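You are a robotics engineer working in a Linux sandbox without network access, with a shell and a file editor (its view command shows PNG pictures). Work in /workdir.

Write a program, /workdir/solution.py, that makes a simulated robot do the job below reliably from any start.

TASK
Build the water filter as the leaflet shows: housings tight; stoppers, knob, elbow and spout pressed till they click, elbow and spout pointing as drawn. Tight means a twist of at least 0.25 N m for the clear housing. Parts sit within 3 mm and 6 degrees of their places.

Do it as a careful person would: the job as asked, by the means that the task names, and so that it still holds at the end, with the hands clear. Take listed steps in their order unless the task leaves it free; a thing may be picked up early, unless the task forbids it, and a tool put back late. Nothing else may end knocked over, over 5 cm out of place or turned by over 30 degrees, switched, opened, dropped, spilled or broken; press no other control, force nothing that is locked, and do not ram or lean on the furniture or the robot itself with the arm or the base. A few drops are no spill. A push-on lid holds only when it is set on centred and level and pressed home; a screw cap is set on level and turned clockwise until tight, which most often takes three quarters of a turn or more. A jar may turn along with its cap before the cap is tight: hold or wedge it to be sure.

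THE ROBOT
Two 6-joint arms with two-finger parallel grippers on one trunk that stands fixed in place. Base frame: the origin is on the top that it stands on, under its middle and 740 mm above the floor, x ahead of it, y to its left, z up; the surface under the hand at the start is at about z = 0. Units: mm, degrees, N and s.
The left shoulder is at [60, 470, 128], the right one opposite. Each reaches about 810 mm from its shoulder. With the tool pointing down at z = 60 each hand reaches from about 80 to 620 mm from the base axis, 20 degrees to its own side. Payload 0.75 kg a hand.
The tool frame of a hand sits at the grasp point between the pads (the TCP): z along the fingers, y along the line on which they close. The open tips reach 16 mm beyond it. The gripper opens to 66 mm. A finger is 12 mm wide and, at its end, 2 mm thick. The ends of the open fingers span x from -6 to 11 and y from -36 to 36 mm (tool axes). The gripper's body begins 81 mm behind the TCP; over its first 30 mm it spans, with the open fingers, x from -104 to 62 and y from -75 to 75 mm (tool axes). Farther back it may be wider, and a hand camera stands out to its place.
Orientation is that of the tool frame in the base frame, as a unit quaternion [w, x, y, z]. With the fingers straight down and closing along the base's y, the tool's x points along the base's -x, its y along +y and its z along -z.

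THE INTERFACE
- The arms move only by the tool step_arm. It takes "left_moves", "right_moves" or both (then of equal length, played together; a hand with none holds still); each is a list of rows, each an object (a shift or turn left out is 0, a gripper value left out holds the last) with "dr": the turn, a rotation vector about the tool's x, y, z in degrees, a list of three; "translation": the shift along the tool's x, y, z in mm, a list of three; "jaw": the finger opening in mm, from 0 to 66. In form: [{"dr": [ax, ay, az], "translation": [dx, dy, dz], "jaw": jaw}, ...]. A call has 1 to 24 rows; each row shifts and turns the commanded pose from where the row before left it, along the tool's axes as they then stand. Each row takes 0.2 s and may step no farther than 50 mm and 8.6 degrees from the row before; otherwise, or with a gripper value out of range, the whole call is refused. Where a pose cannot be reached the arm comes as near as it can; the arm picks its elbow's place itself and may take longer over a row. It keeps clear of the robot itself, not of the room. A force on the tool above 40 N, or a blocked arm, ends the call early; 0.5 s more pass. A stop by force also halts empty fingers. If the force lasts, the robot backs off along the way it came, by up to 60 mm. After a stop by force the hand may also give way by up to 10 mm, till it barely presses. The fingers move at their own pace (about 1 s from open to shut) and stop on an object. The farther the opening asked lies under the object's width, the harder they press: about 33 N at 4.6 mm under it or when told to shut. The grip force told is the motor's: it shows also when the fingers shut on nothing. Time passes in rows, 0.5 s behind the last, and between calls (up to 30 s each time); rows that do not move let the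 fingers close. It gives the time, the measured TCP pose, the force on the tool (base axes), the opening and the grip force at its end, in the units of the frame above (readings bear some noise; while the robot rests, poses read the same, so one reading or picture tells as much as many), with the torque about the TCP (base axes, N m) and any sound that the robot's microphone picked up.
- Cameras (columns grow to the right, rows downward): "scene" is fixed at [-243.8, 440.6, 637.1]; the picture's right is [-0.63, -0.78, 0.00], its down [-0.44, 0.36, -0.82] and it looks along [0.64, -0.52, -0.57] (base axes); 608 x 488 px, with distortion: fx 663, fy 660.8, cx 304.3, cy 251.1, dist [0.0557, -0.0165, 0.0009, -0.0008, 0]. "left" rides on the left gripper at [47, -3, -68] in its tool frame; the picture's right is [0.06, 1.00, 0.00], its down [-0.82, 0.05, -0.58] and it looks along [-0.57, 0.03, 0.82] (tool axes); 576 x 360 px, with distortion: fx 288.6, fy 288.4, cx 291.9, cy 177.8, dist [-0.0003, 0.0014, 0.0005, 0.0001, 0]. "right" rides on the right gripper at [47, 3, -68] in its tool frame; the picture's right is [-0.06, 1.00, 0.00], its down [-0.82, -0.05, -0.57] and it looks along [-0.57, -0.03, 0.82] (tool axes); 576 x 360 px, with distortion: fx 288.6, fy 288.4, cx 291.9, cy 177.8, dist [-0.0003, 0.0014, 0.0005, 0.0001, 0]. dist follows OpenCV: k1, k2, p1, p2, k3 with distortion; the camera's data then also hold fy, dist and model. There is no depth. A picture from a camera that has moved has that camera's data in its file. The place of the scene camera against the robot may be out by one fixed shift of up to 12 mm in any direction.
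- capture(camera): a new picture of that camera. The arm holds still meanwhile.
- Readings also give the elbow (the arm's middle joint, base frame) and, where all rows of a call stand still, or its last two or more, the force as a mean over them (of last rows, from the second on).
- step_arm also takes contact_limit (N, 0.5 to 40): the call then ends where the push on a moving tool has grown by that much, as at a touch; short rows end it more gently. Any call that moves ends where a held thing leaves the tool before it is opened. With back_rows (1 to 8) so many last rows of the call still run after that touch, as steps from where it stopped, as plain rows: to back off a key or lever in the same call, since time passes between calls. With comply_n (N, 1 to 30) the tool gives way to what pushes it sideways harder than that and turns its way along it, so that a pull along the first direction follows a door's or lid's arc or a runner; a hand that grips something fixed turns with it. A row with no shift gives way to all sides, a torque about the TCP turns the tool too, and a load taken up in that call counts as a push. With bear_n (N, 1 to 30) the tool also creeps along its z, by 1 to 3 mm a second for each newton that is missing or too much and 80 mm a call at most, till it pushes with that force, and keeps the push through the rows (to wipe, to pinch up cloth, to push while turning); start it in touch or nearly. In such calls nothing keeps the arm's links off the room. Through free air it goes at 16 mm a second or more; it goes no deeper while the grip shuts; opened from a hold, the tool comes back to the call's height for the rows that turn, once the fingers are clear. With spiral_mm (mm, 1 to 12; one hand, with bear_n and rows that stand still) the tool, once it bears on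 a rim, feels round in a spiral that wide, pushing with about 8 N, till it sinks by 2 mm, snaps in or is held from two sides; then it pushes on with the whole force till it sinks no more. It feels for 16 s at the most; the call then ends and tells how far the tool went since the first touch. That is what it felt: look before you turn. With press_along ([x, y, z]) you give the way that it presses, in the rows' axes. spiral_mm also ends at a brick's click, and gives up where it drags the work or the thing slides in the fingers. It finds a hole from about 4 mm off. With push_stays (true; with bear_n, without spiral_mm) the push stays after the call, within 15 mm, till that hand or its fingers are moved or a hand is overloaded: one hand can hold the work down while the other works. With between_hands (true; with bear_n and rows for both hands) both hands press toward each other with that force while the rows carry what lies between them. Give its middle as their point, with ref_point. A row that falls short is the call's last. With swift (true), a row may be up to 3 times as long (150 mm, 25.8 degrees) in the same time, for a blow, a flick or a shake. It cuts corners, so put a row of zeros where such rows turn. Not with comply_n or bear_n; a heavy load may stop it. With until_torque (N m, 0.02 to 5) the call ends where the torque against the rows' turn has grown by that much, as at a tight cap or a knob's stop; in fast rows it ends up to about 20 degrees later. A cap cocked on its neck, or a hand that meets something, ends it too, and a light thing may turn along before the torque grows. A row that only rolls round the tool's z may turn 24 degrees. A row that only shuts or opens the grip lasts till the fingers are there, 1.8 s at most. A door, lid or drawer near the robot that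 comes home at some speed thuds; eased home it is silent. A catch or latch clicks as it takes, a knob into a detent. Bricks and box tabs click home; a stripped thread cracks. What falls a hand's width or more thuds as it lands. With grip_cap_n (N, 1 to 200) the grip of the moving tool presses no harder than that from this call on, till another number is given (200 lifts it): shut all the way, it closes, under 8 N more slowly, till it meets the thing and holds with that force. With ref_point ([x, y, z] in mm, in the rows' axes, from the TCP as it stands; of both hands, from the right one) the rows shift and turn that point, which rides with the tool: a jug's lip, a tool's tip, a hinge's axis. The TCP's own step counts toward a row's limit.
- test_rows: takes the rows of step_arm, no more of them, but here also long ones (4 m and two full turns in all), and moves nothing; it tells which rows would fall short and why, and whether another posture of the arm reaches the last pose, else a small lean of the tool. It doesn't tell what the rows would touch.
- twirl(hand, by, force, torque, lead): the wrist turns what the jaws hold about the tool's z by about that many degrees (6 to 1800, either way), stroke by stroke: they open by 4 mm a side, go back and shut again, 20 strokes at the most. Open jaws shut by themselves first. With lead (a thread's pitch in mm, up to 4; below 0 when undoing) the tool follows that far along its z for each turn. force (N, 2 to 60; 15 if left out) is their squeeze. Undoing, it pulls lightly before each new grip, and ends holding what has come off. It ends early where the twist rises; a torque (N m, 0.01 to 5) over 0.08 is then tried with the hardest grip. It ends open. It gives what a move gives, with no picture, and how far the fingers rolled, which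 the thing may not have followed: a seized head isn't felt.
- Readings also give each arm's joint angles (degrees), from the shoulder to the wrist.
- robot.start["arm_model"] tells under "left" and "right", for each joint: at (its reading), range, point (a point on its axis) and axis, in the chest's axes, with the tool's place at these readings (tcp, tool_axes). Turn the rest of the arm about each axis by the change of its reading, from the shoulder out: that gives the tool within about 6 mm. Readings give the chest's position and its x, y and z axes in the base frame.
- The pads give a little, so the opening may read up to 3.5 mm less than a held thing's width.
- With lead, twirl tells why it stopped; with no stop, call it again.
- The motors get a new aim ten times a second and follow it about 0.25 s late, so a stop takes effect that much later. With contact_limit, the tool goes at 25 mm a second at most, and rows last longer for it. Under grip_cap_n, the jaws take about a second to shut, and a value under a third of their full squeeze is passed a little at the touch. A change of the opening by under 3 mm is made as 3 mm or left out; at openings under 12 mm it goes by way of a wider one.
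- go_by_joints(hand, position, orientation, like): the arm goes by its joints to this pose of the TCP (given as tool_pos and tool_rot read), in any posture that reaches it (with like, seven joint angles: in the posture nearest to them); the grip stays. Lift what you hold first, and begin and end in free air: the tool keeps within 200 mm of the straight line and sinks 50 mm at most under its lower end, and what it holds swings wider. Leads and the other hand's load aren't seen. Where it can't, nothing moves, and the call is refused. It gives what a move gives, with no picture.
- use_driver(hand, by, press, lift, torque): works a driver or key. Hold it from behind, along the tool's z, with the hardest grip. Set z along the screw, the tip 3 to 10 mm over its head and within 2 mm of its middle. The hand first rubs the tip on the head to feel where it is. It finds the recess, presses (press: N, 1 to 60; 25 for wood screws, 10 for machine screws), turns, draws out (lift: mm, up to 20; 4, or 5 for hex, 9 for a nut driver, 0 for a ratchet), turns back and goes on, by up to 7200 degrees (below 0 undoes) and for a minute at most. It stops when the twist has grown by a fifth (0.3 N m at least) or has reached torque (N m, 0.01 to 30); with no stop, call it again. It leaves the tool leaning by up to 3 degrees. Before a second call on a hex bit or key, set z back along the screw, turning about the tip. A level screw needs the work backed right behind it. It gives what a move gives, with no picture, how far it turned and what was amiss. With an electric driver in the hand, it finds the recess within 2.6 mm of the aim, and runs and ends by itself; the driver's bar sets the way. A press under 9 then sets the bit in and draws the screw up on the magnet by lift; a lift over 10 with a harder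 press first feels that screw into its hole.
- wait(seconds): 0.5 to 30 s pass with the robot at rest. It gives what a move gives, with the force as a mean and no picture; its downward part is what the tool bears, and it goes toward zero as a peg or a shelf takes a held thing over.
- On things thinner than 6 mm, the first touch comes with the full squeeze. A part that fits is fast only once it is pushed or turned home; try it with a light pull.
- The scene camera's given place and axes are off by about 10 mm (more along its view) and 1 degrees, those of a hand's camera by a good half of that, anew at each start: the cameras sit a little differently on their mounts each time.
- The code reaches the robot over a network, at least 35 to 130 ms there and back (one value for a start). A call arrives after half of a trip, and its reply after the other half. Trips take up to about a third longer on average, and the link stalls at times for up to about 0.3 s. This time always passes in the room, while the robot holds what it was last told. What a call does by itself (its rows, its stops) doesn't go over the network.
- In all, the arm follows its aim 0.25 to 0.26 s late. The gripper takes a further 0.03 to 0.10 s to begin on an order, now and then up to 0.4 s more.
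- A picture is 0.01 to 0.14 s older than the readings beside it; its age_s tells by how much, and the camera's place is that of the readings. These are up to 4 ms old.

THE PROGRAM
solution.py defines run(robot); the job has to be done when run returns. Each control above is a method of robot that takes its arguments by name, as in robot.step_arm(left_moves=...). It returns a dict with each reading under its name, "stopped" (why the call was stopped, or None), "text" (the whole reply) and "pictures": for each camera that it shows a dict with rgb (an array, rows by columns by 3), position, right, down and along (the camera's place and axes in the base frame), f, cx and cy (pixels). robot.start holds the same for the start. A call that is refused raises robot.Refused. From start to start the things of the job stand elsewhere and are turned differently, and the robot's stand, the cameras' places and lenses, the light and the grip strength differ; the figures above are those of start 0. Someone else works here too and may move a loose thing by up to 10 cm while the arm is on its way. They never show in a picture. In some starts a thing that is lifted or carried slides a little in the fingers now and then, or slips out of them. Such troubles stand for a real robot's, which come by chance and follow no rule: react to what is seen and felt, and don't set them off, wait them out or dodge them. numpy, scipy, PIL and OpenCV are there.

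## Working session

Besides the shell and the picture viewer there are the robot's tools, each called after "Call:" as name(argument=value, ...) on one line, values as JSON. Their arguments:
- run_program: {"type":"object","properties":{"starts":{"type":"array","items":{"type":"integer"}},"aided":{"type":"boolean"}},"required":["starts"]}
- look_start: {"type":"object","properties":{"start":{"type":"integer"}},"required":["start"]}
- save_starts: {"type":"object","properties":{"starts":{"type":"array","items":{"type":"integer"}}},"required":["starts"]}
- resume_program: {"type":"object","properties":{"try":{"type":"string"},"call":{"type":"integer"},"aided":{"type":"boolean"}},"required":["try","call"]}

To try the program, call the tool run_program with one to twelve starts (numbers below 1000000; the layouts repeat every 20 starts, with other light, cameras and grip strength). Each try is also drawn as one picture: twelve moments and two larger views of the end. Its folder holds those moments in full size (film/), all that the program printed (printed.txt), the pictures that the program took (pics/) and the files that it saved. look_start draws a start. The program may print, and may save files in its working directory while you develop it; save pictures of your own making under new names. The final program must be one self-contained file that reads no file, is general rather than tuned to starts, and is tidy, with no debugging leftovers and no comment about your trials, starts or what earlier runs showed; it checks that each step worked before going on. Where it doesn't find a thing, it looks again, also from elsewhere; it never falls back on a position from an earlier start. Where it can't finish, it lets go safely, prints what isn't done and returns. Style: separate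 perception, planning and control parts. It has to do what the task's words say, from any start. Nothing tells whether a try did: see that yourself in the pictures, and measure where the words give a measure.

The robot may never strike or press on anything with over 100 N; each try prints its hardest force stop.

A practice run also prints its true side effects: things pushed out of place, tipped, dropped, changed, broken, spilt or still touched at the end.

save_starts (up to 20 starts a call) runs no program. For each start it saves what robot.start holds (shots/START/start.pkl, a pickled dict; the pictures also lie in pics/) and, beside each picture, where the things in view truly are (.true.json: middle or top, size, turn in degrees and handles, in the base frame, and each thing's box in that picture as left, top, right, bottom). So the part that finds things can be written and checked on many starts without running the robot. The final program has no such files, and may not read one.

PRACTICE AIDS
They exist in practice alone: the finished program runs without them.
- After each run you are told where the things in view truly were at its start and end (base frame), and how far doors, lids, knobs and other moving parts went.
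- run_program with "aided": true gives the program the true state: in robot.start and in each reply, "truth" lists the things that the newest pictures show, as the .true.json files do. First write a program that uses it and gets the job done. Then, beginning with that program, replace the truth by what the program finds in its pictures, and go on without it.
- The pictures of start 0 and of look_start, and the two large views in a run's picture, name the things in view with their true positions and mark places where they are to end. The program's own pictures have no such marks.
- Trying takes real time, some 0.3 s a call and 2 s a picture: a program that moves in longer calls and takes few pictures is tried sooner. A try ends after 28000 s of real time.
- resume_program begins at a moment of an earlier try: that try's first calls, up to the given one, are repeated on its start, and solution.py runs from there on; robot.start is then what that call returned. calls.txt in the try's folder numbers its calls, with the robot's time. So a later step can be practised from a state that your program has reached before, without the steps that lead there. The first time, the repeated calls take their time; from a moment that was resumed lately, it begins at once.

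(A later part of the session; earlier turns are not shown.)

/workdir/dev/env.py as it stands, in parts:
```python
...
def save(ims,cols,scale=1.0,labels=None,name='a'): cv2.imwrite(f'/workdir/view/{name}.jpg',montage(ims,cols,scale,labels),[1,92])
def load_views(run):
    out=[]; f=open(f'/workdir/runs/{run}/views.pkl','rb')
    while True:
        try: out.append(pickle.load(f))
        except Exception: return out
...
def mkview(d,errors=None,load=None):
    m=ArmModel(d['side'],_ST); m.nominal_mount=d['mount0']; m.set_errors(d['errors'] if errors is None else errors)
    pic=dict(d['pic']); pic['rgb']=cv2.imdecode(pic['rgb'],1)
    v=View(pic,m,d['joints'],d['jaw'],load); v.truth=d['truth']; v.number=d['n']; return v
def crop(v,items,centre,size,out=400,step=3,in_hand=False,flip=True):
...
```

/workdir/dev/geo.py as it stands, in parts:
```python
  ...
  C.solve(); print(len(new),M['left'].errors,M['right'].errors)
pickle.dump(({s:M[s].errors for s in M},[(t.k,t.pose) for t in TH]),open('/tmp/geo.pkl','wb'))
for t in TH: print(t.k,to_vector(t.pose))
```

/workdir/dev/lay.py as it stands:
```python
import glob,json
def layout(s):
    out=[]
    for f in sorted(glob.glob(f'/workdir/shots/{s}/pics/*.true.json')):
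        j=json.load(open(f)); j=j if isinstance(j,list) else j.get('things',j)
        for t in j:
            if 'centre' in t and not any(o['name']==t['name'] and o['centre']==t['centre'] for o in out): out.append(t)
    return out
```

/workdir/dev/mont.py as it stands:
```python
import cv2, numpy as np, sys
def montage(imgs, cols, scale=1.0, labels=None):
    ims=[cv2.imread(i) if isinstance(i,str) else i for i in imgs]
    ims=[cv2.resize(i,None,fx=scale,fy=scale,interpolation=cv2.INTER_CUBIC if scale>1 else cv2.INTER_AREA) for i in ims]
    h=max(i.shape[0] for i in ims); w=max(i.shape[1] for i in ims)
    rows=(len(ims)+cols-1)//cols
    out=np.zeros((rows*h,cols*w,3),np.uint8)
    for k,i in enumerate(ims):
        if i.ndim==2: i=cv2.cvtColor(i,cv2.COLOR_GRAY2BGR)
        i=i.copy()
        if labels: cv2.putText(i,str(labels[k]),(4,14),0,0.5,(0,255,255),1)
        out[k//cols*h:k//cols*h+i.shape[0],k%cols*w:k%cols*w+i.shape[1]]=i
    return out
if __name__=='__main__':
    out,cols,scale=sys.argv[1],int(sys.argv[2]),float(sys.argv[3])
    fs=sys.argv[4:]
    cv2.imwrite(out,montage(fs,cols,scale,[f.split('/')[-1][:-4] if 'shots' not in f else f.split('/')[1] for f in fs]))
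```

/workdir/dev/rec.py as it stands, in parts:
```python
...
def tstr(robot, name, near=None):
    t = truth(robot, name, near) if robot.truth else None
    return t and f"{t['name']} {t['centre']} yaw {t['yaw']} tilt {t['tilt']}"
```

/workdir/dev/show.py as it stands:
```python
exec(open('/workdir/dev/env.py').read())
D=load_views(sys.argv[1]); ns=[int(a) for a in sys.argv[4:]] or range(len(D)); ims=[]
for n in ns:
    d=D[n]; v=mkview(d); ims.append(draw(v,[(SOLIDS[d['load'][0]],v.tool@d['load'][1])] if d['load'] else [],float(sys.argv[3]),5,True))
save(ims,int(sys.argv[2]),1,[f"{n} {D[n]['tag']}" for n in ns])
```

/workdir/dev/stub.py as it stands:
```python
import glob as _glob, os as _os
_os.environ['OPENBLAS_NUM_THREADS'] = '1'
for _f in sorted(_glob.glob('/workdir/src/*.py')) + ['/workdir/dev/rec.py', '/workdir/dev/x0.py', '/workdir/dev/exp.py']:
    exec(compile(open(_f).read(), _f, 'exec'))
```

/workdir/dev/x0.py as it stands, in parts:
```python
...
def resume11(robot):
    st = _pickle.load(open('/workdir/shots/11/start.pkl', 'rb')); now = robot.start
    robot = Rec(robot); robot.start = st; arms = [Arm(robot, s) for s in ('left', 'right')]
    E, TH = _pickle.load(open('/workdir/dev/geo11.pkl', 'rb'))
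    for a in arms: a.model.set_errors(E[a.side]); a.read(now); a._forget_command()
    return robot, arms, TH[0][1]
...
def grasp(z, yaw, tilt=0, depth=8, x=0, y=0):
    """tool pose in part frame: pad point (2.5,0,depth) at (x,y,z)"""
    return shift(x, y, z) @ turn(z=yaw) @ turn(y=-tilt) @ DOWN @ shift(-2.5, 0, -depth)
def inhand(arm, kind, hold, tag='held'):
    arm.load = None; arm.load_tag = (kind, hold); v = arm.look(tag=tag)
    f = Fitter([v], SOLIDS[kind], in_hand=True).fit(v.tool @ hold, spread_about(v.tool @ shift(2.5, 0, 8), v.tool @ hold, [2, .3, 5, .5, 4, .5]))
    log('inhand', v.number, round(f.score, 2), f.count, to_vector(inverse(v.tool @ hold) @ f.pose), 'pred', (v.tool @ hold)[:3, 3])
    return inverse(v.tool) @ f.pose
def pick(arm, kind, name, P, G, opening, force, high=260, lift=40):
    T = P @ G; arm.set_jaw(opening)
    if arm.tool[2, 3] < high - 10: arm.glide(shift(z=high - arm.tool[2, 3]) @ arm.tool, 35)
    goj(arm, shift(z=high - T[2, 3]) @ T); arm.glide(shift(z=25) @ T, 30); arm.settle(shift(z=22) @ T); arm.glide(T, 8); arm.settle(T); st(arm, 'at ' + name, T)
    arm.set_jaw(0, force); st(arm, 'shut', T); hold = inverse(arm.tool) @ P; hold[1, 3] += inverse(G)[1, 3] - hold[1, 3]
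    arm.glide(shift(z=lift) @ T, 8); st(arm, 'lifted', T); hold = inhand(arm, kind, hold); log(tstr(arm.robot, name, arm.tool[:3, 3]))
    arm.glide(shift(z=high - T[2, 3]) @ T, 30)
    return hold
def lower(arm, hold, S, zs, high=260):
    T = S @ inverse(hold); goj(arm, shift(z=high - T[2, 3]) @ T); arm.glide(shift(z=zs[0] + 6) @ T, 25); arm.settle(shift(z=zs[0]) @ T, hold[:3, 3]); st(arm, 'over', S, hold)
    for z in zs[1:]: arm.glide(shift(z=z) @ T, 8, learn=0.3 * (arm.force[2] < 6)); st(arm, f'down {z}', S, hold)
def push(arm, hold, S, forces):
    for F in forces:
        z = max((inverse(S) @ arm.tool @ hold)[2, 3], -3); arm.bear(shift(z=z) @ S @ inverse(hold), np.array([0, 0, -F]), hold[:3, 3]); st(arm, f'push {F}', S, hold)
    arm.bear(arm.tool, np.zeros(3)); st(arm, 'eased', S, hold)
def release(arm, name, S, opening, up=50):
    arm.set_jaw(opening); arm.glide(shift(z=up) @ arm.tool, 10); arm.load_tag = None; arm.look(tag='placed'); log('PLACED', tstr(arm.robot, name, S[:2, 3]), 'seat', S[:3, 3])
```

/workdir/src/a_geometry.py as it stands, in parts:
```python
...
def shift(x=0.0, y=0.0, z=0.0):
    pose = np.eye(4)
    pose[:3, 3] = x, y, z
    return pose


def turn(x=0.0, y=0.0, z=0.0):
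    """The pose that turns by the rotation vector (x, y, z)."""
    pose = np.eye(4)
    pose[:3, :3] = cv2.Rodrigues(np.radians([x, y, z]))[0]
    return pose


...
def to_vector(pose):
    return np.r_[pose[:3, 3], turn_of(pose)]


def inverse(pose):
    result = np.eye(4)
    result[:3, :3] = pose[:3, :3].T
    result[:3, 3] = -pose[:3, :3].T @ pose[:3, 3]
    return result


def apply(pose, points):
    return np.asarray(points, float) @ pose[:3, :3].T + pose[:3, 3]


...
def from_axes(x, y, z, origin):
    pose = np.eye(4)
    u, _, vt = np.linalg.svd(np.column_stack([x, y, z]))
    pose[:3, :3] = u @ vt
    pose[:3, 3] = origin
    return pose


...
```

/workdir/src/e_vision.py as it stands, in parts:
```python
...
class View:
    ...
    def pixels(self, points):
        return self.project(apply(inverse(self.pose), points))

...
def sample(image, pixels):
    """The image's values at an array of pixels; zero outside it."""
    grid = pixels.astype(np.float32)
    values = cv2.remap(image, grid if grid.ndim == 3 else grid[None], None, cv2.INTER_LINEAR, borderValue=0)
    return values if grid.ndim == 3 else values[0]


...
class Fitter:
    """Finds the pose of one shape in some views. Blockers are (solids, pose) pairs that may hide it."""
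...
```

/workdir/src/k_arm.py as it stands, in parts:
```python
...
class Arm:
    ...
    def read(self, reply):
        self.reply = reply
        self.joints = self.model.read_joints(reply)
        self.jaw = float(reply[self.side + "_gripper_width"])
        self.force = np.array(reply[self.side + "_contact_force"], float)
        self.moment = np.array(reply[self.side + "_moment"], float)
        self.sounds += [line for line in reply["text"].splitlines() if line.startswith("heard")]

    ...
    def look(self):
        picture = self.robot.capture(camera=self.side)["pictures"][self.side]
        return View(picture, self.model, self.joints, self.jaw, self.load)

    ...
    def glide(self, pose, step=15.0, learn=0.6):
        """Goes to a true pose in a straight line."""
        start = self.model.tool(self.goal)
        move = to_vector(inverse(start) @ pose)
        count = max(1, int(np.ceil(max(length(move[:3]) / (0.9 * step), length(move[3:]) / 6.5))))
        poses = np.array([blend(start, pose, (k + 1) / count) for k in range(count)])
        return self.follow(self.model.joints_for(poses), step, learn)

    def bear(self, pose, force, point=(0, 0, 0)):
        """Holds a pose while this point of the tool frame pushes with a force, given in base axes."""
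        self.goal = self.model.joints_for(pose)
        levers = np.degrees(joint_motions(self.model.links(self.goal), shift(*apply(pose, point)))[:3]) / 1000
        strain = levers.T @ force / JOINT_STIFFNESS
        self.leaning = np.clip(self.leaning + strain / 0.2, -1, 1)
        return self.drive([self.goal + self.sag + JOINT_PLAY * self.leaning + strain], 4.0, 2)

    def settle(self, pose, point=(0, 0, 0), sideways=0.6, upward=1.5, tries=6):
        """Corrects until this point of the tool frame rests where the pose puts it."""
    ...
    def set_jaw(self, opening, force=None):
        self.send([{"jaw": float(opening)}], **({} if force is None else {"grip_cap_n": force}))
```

Call:
resume_program(try="009_start11", call=29, aided=true)

```text
start 11: the program crashed; ended at 78 s after 27 calls; force stops 0; side effects: none; picture: runs/015_start11/film.png
truly, at the start (base frame, mm): filter base middle [293.0, 7.0, 33.0], turned 26.0 degrees; seal ring middle [266.0, 374.0, 14.0], turned -90.0 degrees; sediment cartridge middle [443.0, 206.0, 49.0], turned -90.0 degrees; seal ring middle [266.0, 290.0, 14.0], turned -90.0 degrees; carbon cartridge middle [443.0, 374.0, 49.0], turned -90.0 degrees; seal ring middle [266.0, 206.0, 14.0], turned -90.0 degrees; ceramic cartridge middle [443.0, 290.0, 49.0], turned -90.0 degrees; drip catcher middle [263.0, -390.0, 14.0], turned -90.0 degrees; green stopper middle [363.0, 374.0, 13.0], turned -90.0 degrees; clear housing middle [446.0, -266.0, 72.0], turned -90.0 degrees; green stopper middle [334.0, 327.0, 13.0], turned 64.0 degrees; clear housing middle [446.0, -350.0, 72.0], turned -90.0 degrees; green stopper middle [331.0, 231.0, 13.0], turned -13.0 degrees; clear housing middle [446.0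, -434.0, 72.0], turned -90.0 degrees; inlet elbow middle [353.0, -245.0, 12.0], turned 6.0 degrees; valve knob middle [298.0, -312.0, 13.0], turned 121.0 degrees
truly, at the end (base frame, mm): filter base middle [293.0, 7.0, 33.0], turned 26.0 degrees; seal ring middle [266.0, 374.0, 14.0], turned -90.0 degrees; sediment cartridge middle [443.0, 206.0, 49.0], turned -90.0 degrees; seal ring middle [266.0, 206.0, 14.0], turned -90.0 degrees; ceramic cartridge middle [443.0, 290.0, 49.0], turned -90.0 degrees; drip catcher middle [263.0, -390.0, 14.0], turned -90.0 degrees; clear housing middle [446.0, -266.0, 72.0], turned -90.0 degrees; clear housing middle [446.0, -350.0, 72.0], turned -90.0 degrees; green stopper middle [331.0, 231.0, 13.0], turned -13.0 degrees; clear housing middle [446.0, -434.0, 72.0], turned -90.0 degrees; inlet elbow middle [353.0, -245.0, 12.0], turned 6.0 degrees; valve knob middle [298.0, -312.0, 13.0], turned 121.0 degrees; spout middle [360.0, -394.0, 80.0], turned -90.0 degrees; parts tray middle [348.0, 290.0, 6.0], turned -90.0 degrees
Traceback (most recent call last):
  File "/workdir/dev/exp.py", line 7, in run
    goj(R, T0 @ turn(z=a)); L.look(tag=a); out.append(R.model.links(R.joints))
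    ~~~^^^^^^^^^^^^^^^^^^^
  File "/workdir/dev/x0.py", line 8, in goj
    q = arm.model.joints_for(pose); assert np.isfinite(q).all() and q[4] < 124 and abs(q[5])<173, q
                                           ^^^^^^^^^^^^^^^^^^^^^^^^^^^^^^^^^^^^^^^^^^^^^^^^^^^^^
AssertionError: [  77.14   30.55   92.3  -175.99   19.18 -179.47]
```

```bash
cd /workdir && cat runs/015_start11/log.txt | cut -c1-200; python3 dev/show.py 015_start11 3 1 0 2 5 8 11 14 17 23 24
```

```text
[22]   << step_arm {} stopped: None | right hand out of reach, approached as far as the arm can: row 1 (row 1: joint 4 at its end (1 is at the shoulder); short by 9.0 mm and 8.0 degrees)
[23]   << step_arm {} stopped: None | right hand out of reach, approached as far as the arm can: row 1 (row 1: joint 4 at its end (1 is at the shoulder); short by 3.0 mm and 4.0 degrees)
[25]   << step_arm {} stopped: None | right hand out of reach, approached as far as the arm can: row 1 (row 1: joint 4 at its end (1 is at the shoulder); short by 3.0 mm and 4.0 degrees)
[26]   << step_arm {} stopped: None | right hand out of reach, approached as far as the arm can: row 1 (row 1: joint 4 at its end (1 is at the shoulder); short by 4.0 mm and 4.0 degrees)Traceback (most recent call last):
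  File "/workdir/dev/show.py", line 4, in <module>
    d=D[n]; v=mkview(d); ims.append(draw(v,[(SOLIDS[d['load'][0]],v.tool@d['load'][1])] if d['load'] else [],float(sys.argv[3]),5,True))
      ~^^^
IndexError: list index out of range
```

View /workdir/view/a.jpg

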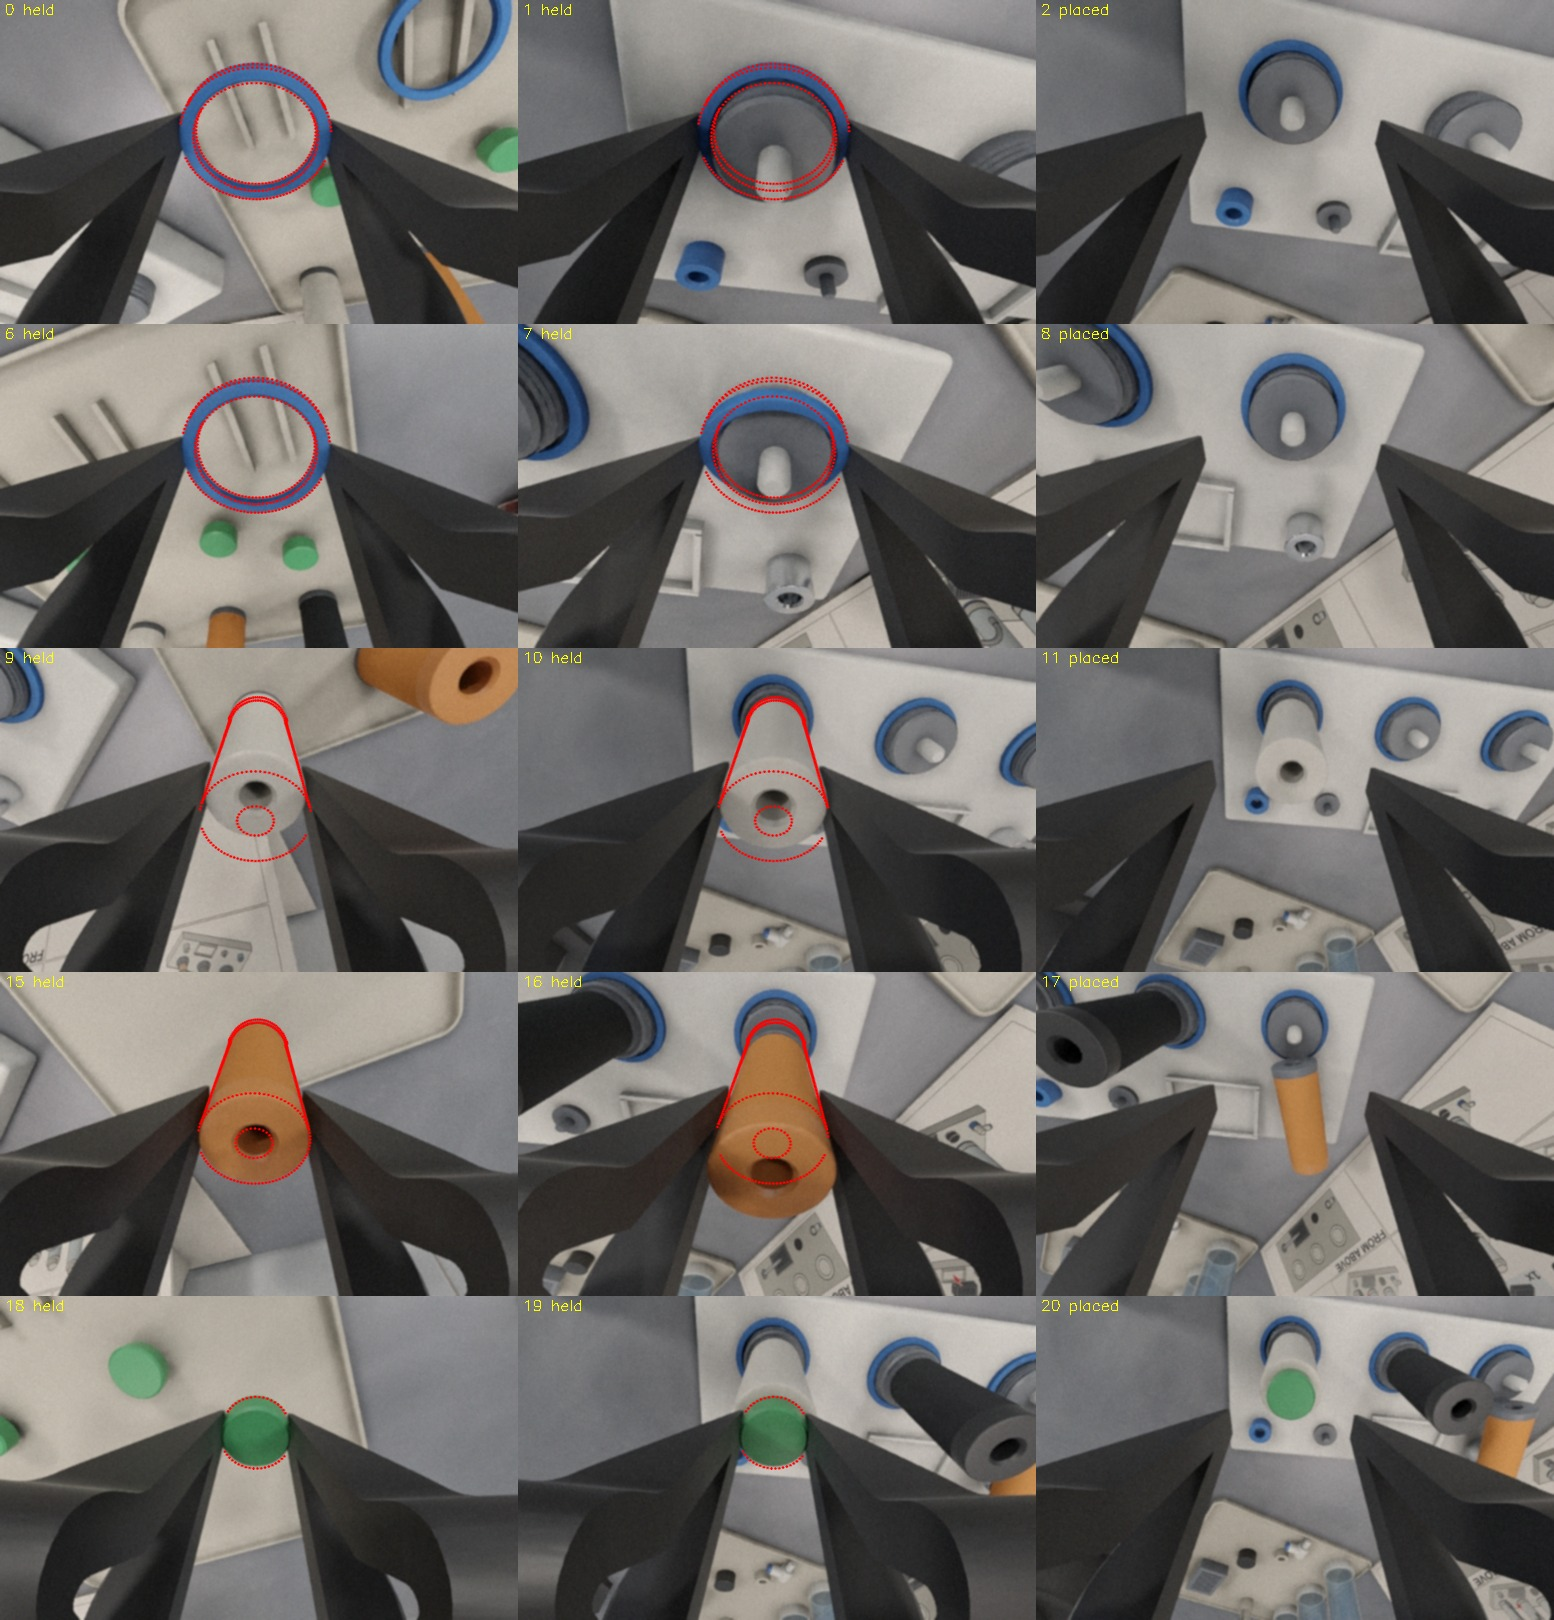

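```bash
cd /workdir; cat > /tmp/a.py <<'E'
exec(open('/workdir/dev/env.py').read())
D=load_views('015_start11'); print([d['tag'] for d in D])
T0 = shift(190, 170, 135) @ turn(z=78) @ turn(y=-75) @ turn(y=180)
save([crop(mkview(d),[],apply(T0,(0,0,-100)),330,400) for d in D[::2]+D[5:6]+D[-1:]],4,1,[d['tag'] for d in D[::2]+D[5:6]+D[-1:]])
E
python3 /tmp/a.py
```

```text
[-165, -150, -135, -120, -105, -90, -75, -60, -45, -30, -15]
```

View /workdir/view/a.jpg

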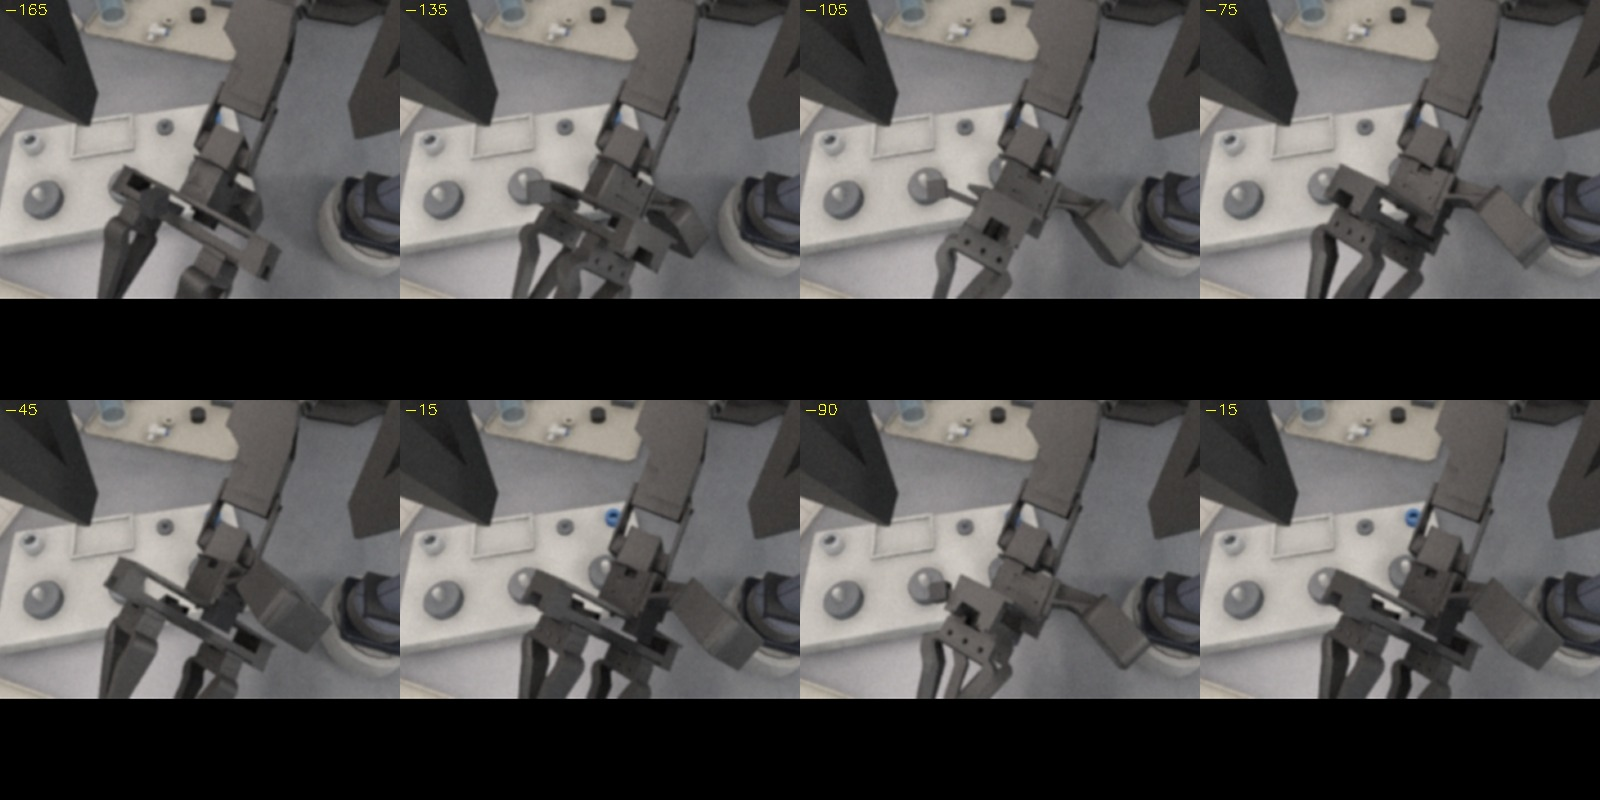

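```bash
cd /workdir && cat > /tmp/a.py <<'E'
exec(open('/workdir/dev/env.py').read())
D=load_views('015_start11')
T0 = shift(190, 170, 135) @ turn(z=78) @ turn(y=-75) @ turn(y=180); ims=[]
for n,ax in ((4,0),(0,1)):
    v=mkview(D[n]); T=T0@turn(z=D[n]['tag']); print(apply(inverse(T),v.pose[:3,3]))
    a,z=np.meshgrid(np.arange(-130,110,.4),np.arange(-300,20,.4)); P=np.zeros(a.shape+(3,)); P[...,ax]=a; P[...,2]=z
    im=np.clip(sample(v.image,v.pixels(apply(T,P)))[...,::-1]*1.4,0,255).astype(np.uint8).copy()
    for x in range(-120,101,20):
        cv2.putText(im,str(x),(int((x+130)/.4)-12,12),0,.4,(0,255,255))
        for zz in range(-280,1,20): cv2.circle(im,(int((x+130)/.4),int((zz+300)/.4)),1,(0,0,255),-1); cv2.putText(im,str(zz),(0,int((zz+300)/.4)),0,.35,(0,255,255))
    ims.append(im)
save(ims,2)
E
python3 /tmp/a.py
```

```text
[  17.18 -323.94  -77.78]
[ 289.13 -147.1   -77.78]
```

View /workdir/view/a.jpg

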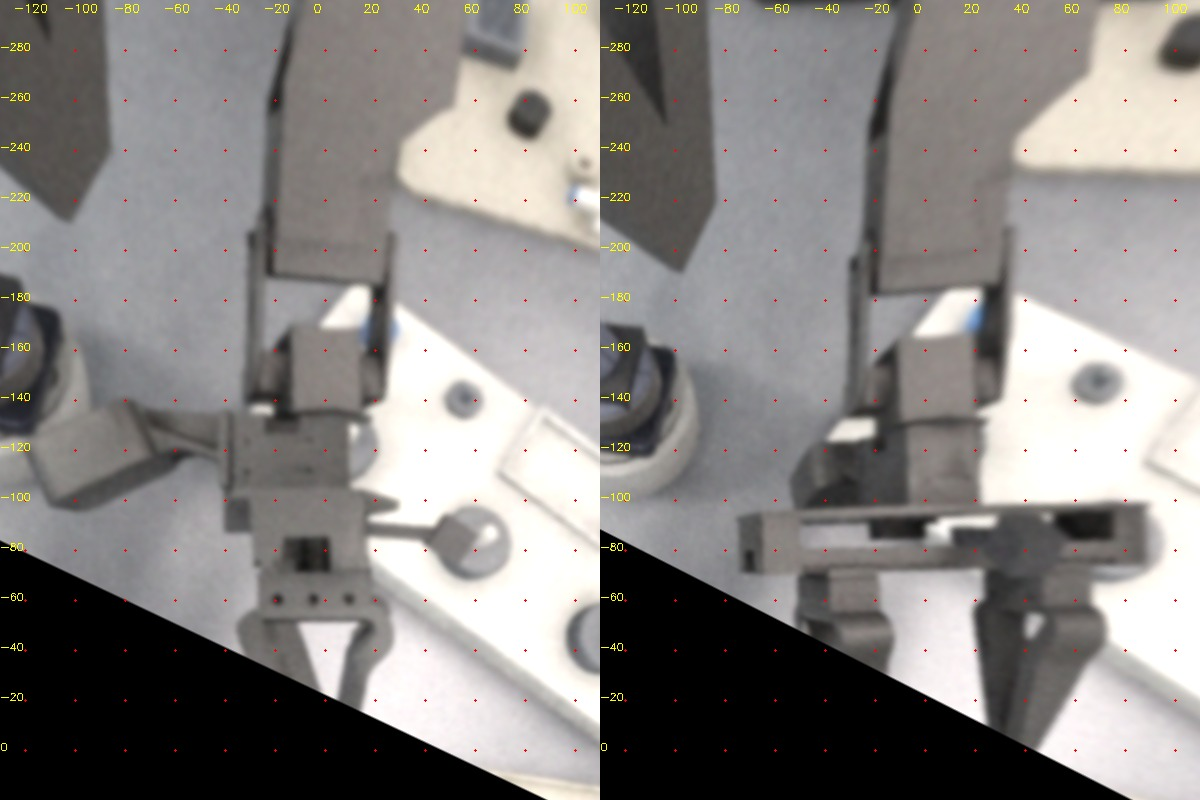

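```bash
cd /workdir
cat > dev/exp.py <<'E'
def run(robot):
    robot, (L, R), B = resume11(robot); F = (3, 6, 9, 12, 15, 18, 21, 24, 27, 30)
    hold = pick(R, 'spout', 'spout', shift(359.6, -441, 7.7) @ turn(z=90) @ turn(y=3.6), grasp(98, 0, depth=5), 40, 200, high=220)
    S = B @ shift(*OUTLET, 33.5) @ turn(z=180); lower(R, hold, S, (25, 21, 17, 13, 9, 5, 2), 220); push(R, hold, S, F); inhand(R, 'spout', hold); release(R, 'spout', S, 40, 90)
    hold = pick(R, 'knob', 'knob', shift(297.9, -312, 4), grasp(11, 30, depth=8), 50, 200, high=160)
    S = B @ shift(*VALVE, 36.5) @ turn(z=10); lower(R, hold, S, (18, 15, 12, 9, 6, 3), 160); push(R, hold, S, F); inhand(R, 'knob', hold); release(R, 'knob', S, 50)
    hold = pick(R, 'catcher', 'catcher', shift(262.8, -390.4, 4) @ turn(z=90), grasp(16, 0, depth=9), 66, 200, high=120)
    S = B @ shift(*FRAME, 32); lower(R, hold, S, (14, 11, 8, 5, 2, 0), 120); push(R, hold, S, (3, 6)); inhand(R, 'catcher', hold); release(R, 'catcher', S, 56)
    P = from_axes([-.99, -.09, -.08], [.08, .01, -1], [.09, -1, 0], [359, -225.5, 13.8])
    hold = pick(R, 'elbow', 'elbow', P, grasp(26, 90, 55, depth=10, x=8.5), 50, 200, high=130)
    S = shift(342.9, -279.6, 5) @ turn(z=-50); lower(R, hold, S, (20, 17, 14, 11, 8, 5, 2), 130); push(R, hold, S, (3, 6)); inhand(R, 'elbow', hold); release(R, 'elbow', S, 50, 30)
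    v = R.look(); f = Fitter([v], SOLIDS['elbow']).fit(S, np.diag([1, 1, 1, 2, 2, 5.]) ** 2); log(f.score, to_vector(inverse(S) @ f.pose))
    hold = pick(R, 'elbow', 'elbow', f.pose, grasp(26, 180, depth=6), 40, 200, high=130)
    S = B @ shift(*INLET, 31.5) @ turn(z=180); lower(R, hold, S, (20, 17, 14, 11, 8, 5, 2), 130); push(R, hold, S, F); inhand(R, 'elbow', hold); release(R, 'elbow', S, 40)
    R.glide(shift(z=120) @ R.tool, 40); goj(R, shift(300, -380, 250) @ DOWN)
    hold = pick(L, 'ring', 'ring', shift(266, 206, 11), grasp(2.5, -20, depth=12), 66, 16, high=130)
    S = B @ shift(*NECKS[0], DECK) @ turn(z=-26 - 35); lower(L, hold, S, (24, 19, 14, 9, 4, 1), 130); release(L, 'ring', S, 64, 120); goj(L, shift(300, 380, 250) @ DOWN)
    G = grasp(130, 25, depth=9); hold = pick(R, 'housing', 'housing', shift(446.3, -265.8, 4), G, 60, 200, high=230)
    S = B @ shift(*NECKS[0], 37) @ turn(z=174); lower(R, hold, S, (35, 28, 21, 17, 14, 11, 9), 230); push(R, hold, S, (3,)); inhand(R, 'housing', hold)
    for stroke in range(5):
        a = 0
        while a < 300 and R.moment[2] < .5:
            a += 3 if R.moment[2] > .14 else 10 if stroke > 2 else 50
            z = (inverse(S) @ R.tool @ hold)[2, 3]; Sa = S @ turn(z=-a)
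            R.bear(shift(z=z) @ Sa @ inverse(hold), np.array([0, 0, -2.]), hold[:3, 3]); st(R, f'turn {a}', Sa, hold)
        done = R.moment[2] >= .5; R.bear(R.tool, np.zeros(3)); inhand(R, 'housing', hold); log(tstr(robot, 'housing', S[:2, 3])); R.set_jaw(56)
        if done: break
        T = shift(z=z) @ S @ G; goj(R, T); R.settle(T); R.set_jaw(0); hold = inverse(R.tool) @ shift(z=z) @ S
    release(R, 'housing', S, 60)
E
python3 dev/dry.py 11
```

```text
Traceback (most recent call last):
  File "/workdir/dev/dry.py", line 18, in <module>
    run(Dry(int(sys.argv[1]))); print('ok',_N)
    ~~~^^^^^^^^^^^^^^^^^^^^^^^
  File "/workdir/dev/exp.py", line 4, in run
    S = B @ shift(*OUTLET, 33.5) @ turn(z=180); lower(R, hold, S, (25, 21, 17, 13, 9, 5, 2), 220); push(R, hold, S, F); inhand(R, 'spout', hold); release(R, 'spout', S, 40, 90)
                                                ~~~~~^^^^^^^^^^^^^^^^^^^^^^^^^^^^^^^^^^^^^^^^^^^^
  File "/workdir/dev/x0.py", line 56, in lower
    T = S @ inverse(hold); goj(arm, shift(z=high - T[2, 3]) @ T); arm.glide(shift(z=zs[0] + 6) @ T, 25); arm.settle(shift(z=zs[0]) @ T, hold[:3, 3]); st(arm, 'over', S, hold)
                           ~~~^^^^^^^^^^^^^^^^^^^^^^^^^^^^^^^^^^
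  File "/workdir/dev/x0.py", line 8, in goj
    q = arm.model.joints_for(pose); assert np.isfinite(q).all() and q[4] < 124 and abs(q[5])<173, q
                                           ^^^^^^^^^^^^^^^^^^^^^^^^^^^^^^^^^^^^^^^^^^^^^^^^^^^^^
AssertionError: [51.8  nan  nan  nan  nan  nan]
```

```bash
cd /workdir && sed -i 's/grasp(98, 0, depth=5), 40, 200, high=220/grasp(34, -90, 45, depth=6), 40, 200, high=190/; s/(25, 21, 17, 13, 9, 5, 2), 220/(25, 21, 17, 13, 9, 5, 2), 190/; s/release(R, .spout., S, 40, 90)/R.set_jaw(40); R.glide(R.tool @ shift(z=-90)); release(R, "spout", S, 40, 20)/' dev/exp.py && python3 dev/dry.py 11 2>&1 | tail -12
```

```text
              ~~~~~~~~~~~~~~~~~~~^^^^^^^^^^^^^^^^^^^^^^^^^^^^^^^^^^^^^^^^^^^^^^^^^^^^^^^^^^^^^
  File "/workdir/dev/rec.py", line 13, in call
    r = getattr(s._r, name)(**kw); _N['calls'] += 1
  File "/workdir/dev/dry.py", line 12, in step_arm
    q=m.joints_for(s.T[k]); assert (q>m.limits[:,0]).all() and (q<m.limits[:,1]).all(),(q,m.limits)
                                   ^^^^^^^^^^^^^^^^^^^^^^^^^^^^^^^^^^^^^^^^^^^^^^^^^^^
AssertionError: (array([  73.02,   70.31,   72.67,    3.94,   36.92, -113.69]), array([[-175.,  175.],
       [-104.,   70.],
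       [   2.,  178.],
       [-175.,  175.],
       [-105.,  126.],
       [-175.,  175.]]))
```

Call:
resume_program(try="009_start11", call=29, aided=true)

```text
start 11: the program crashed; ended at 75 s after 11 calls; force stops 4, the hardest at 49 N; side effects: none; picture: runs/016_start11/film.png
truly, at the start (base frame, mm): filter base middle [293.0, 7.0, 33.0], turned 26.0 degrees; seal ring middle [266.0, 374.0, 14.0], turned -90.0 degrees; sediment cartridge middle [443.0, 206.0, 49.0], turned -90.0 degrees; seal ring middle [266.0, 290.0, 14.0], turned -90.0 degrees; carbon cartridge middle [443.0, 374.0, 49.0], turned -90.0 degrees; seal ring middle [266.0, 206.0, 14.0], turned -90.0 degrees; ceramic cartridge middle [443.0, 290.0, 49.0], turned -90.0 degrees; drip catcher middle [263.0, -390.0, 14.0], turned -90.0 degrees; green stopper middle [363.0, 374.0, 13.0], turned -90.0 degrees; clear housing middle [446.0, -266.0, 72.0], turned -90.0 degrees; green stopper middle [334.0, 327.0, 13.0], turned 64.0 degrees; clear housing middle [446.0, -350.0, 72.0], turned -90.0 degrees; green stopper middle [331.0, 231.0, 13.0], turned -13.0 degrees; clear housing middle [446.0, -434.0, 72.0], turned -90.0 degrees; inlet elbow middle [353.0, -245.0, 12.0], turned 6.0 degrees; valve knob middle [298.0, -312.0, 13.0], turned 121.0 degrees
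truly, at the end (base frame, mm): filter base middle [293.0, 7.0, 33.0], turned 26.0 degrees; seal ring middle [266.0, 374.0, 14.0], turned -90.0 degrees; sediment cartridge middle [443.0, 206.0, 49.0], turned -90.0 degrees; seal ring middle [266.0, 290.0, 14.0], turned -90.0 degrees; carbon cartridge middle [443.0, 374.0, 49.0], turned -90.0 degrees; seal ring middle [266.0, 206.0, 14.0], turned -90.0 degrees; ceramic cartridge middle [443.0, 290.0, 49.0], turned -90.0 degrees; drip catcher middle [273.0, -386.0, 14.0], turned -89.0 degrees; green stopper middle [363.0, 374.0, 13.0], turned -90.0 degrees; clear housing middle [454.0, -259.0, 72.0], turned -89.0 degrees; green stopper middle [334.0, 327.0, 13.0], turned 64.0 degrees; clear housing middle [456.0, -344.0, 72.0], turned -89.0 degrees; green stopper middle [331.0, 231.0, 13.0], turned -13.0 degrees; clear housing middle [457.0, -428.0, 72.0], turned -89.0 degrees; inlet elbow middle [361.0, -240.0, 12.0], turned 6.0 degrees; valve knob middle [307.0, -308.0, 13.0], turned 122.0 degrees
  r = _umath_linalg.det(a, signature=signature)
Traceback (most recent call last):
  File "/workdir/dev/exp.py", line 4, in run
    S = B @ shift(*OUTLET, 33.5) @ turn(z=180); lower(R, hold, S, (25, 21, 17, 13, 9, 5, 2), 190); push(R, hold, S, F); inhand(R, 'spout', hold); R.set_jaw(40); R.glide(R.tool @ shift(z=-90)); release(R, "spout", S, 40, 20)
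                                                ~~~~~^^^^^^^^^^^^^^^^^^^^^^^^^^^^^^^^^^^^^^^^^^^^
  File "/workdir/dev/x0.py", line 56, in lower
    T = S @ inverse(hold); goj(arm, shift(z=high - T[2, 3]) @ T); arm.glide(shift(z=zs[0] + 6) @ T, 25); arm.settle(shift(z=zs[0]) @ T, hold[:3, 3]); st(arm, 'over', S, hold)
                                                                  ~~~~~~~~~^^^^^^^^^^^^^^^^^^^^^^^^^^^^
  File "/workdir/src/k_arm.py", line 86, in glide
    return self.follow(self.model.joints_for(poses), step, learn)
           ~~~~~~~~~~~^^^^^^^^^^^^^^^^^^^^^^^^^^^^^^^^^^^^^^^^^^^
  File "/workdir/src/k_arm.py", line 76, in follow
    done = self.drive(aims, step)
  File "/workdir/src/k_arm.py", line 61, in drive
    moves = np.array([to_vector(inverse(a) @ b) for a, b in zip(probe, probe[1:])])
                      ~~~~~~~~~^^^^^^^^^^^^^^^^
  File "/workdir/src/a_geometry.py", line 38, in to_vector
    return np.r_[pose[:3, 3], turn_of(pose)]
                              ~~~~~~~^^^^^^
  File "/workdir/src/a_geometry.py", line 27, in turn_of
    return Rotation.from_matrix(pose[:3, :3]).as_rotvec(degrees=True)
           ~~~~~~~~~~~~~~~~~~~~^^^^^^^^^^^^^^
  File "scipy/spatial/transform/_rotation.pyx", line 1159, in scipy.spatial.transform._rotation.Rotation.from_matrix
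numpy.linalg.LinAlgError: SVD did not converge
```

```bash
cd /workdir; python3 dev/mont.py view/a.jpg 4 0.72 $(for s in 0 2 3 5 9 13 14 18; do ls shots/$s/pics/*scene.png; done)
```

```text
(no output)
```

View /workdir/view/a.jpg

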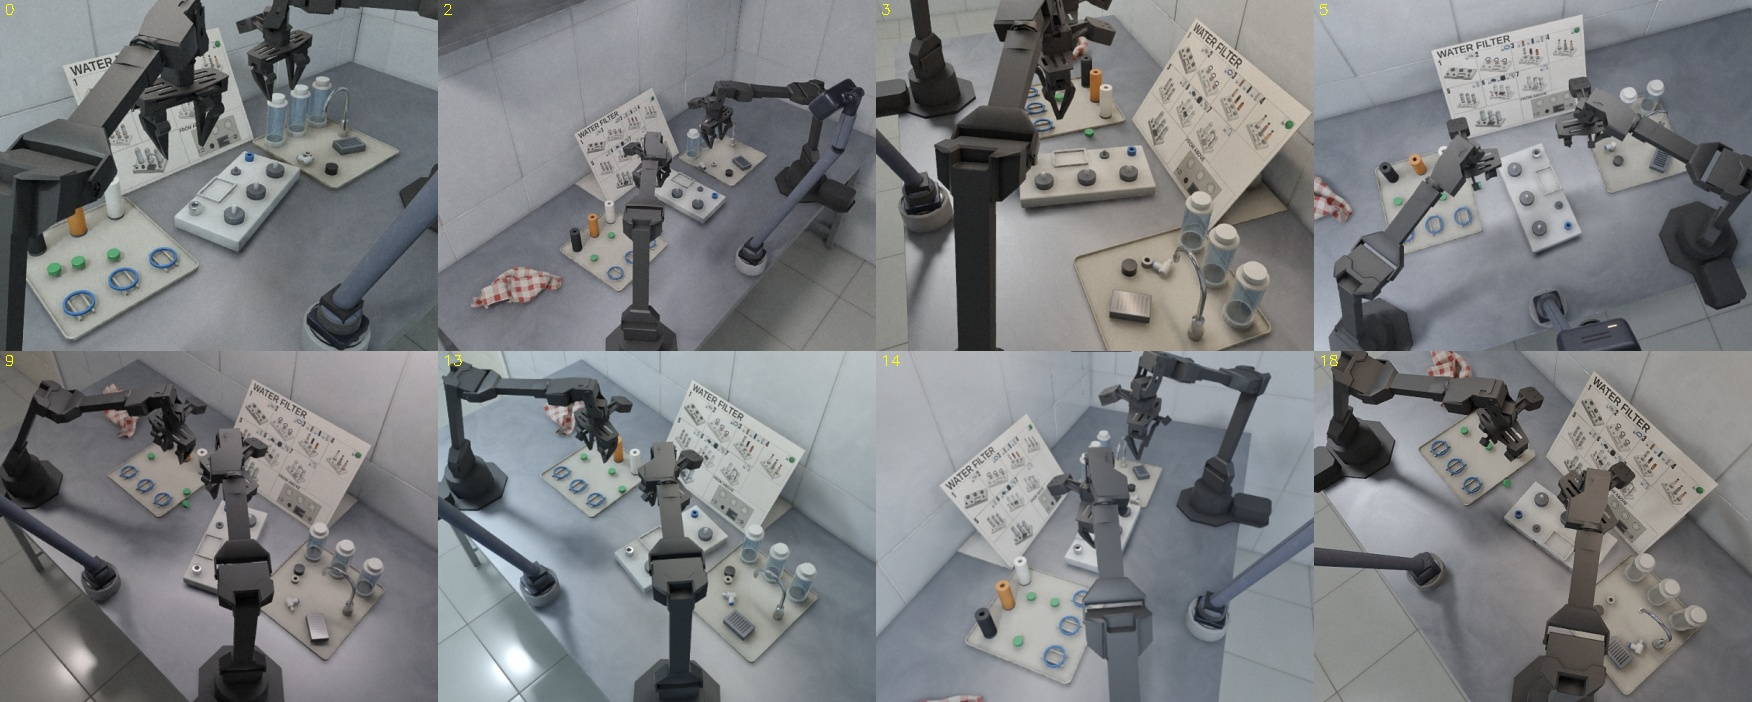

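```bash
cd /workdir && cat > /tmp/a.py <<'E'
exec(open('/workdir/dev/env.py').read())
E,TH=pickle.load(open('/tmp/geo.pkl','rb'))
D=load_views('009_start11'); V={d['n']:mkview(d,E[d['side']]) for d in D}; ims=[]
for n,c in ((12,(348,290)),(13,(348,290)),(15,(348,290)),(21,(348,-350)),(38,(348,-350)),(30,(348,-350))):
    v=V[n]; y,x=np.meshgrid(np.arange(160,-160,-.6),np.arange(160,-160,-.6)); P=np.dstack([x+c[0],y+c[1],0*x+11])
    im=np.clip(sample(v.image,v.pixels(P))[...,::-1]*1.2,0,255).astype(np.uint8).copy()
    for a in range(-140,141,20):
        if a%40==0: cv2.putText(im,str(a),(int((160-a)/.6)-12,12),0,.4,(0,255,255)); cv2.putText(im,str(a),(0,int((160-a)/.6)+4),0,.4,(0,255,255))
        for b in range(-140,141,20): cv2.circle(im,(int((160-a)/.6),int((160-b)/.6)),1,(0,0,255),-1)
    ims.append(im)
save(ims,3)
from lay import layout
print({(t['name'],tuple(t['size'])) for s in range(20) for t in layout(s) if 'tray' in t['name']},[t for d in load_views('015_start11') for t in d['truth'] if 'tray' in t['name']][:1])
E
python3 /tmp/a.py; grep "turn 20 " runs/014_start11/log.txt | sed 's/.*jaw/jaw/'
```

```text
set() []
jaw 34.3 33.3
jaw 34.5 32.8
```

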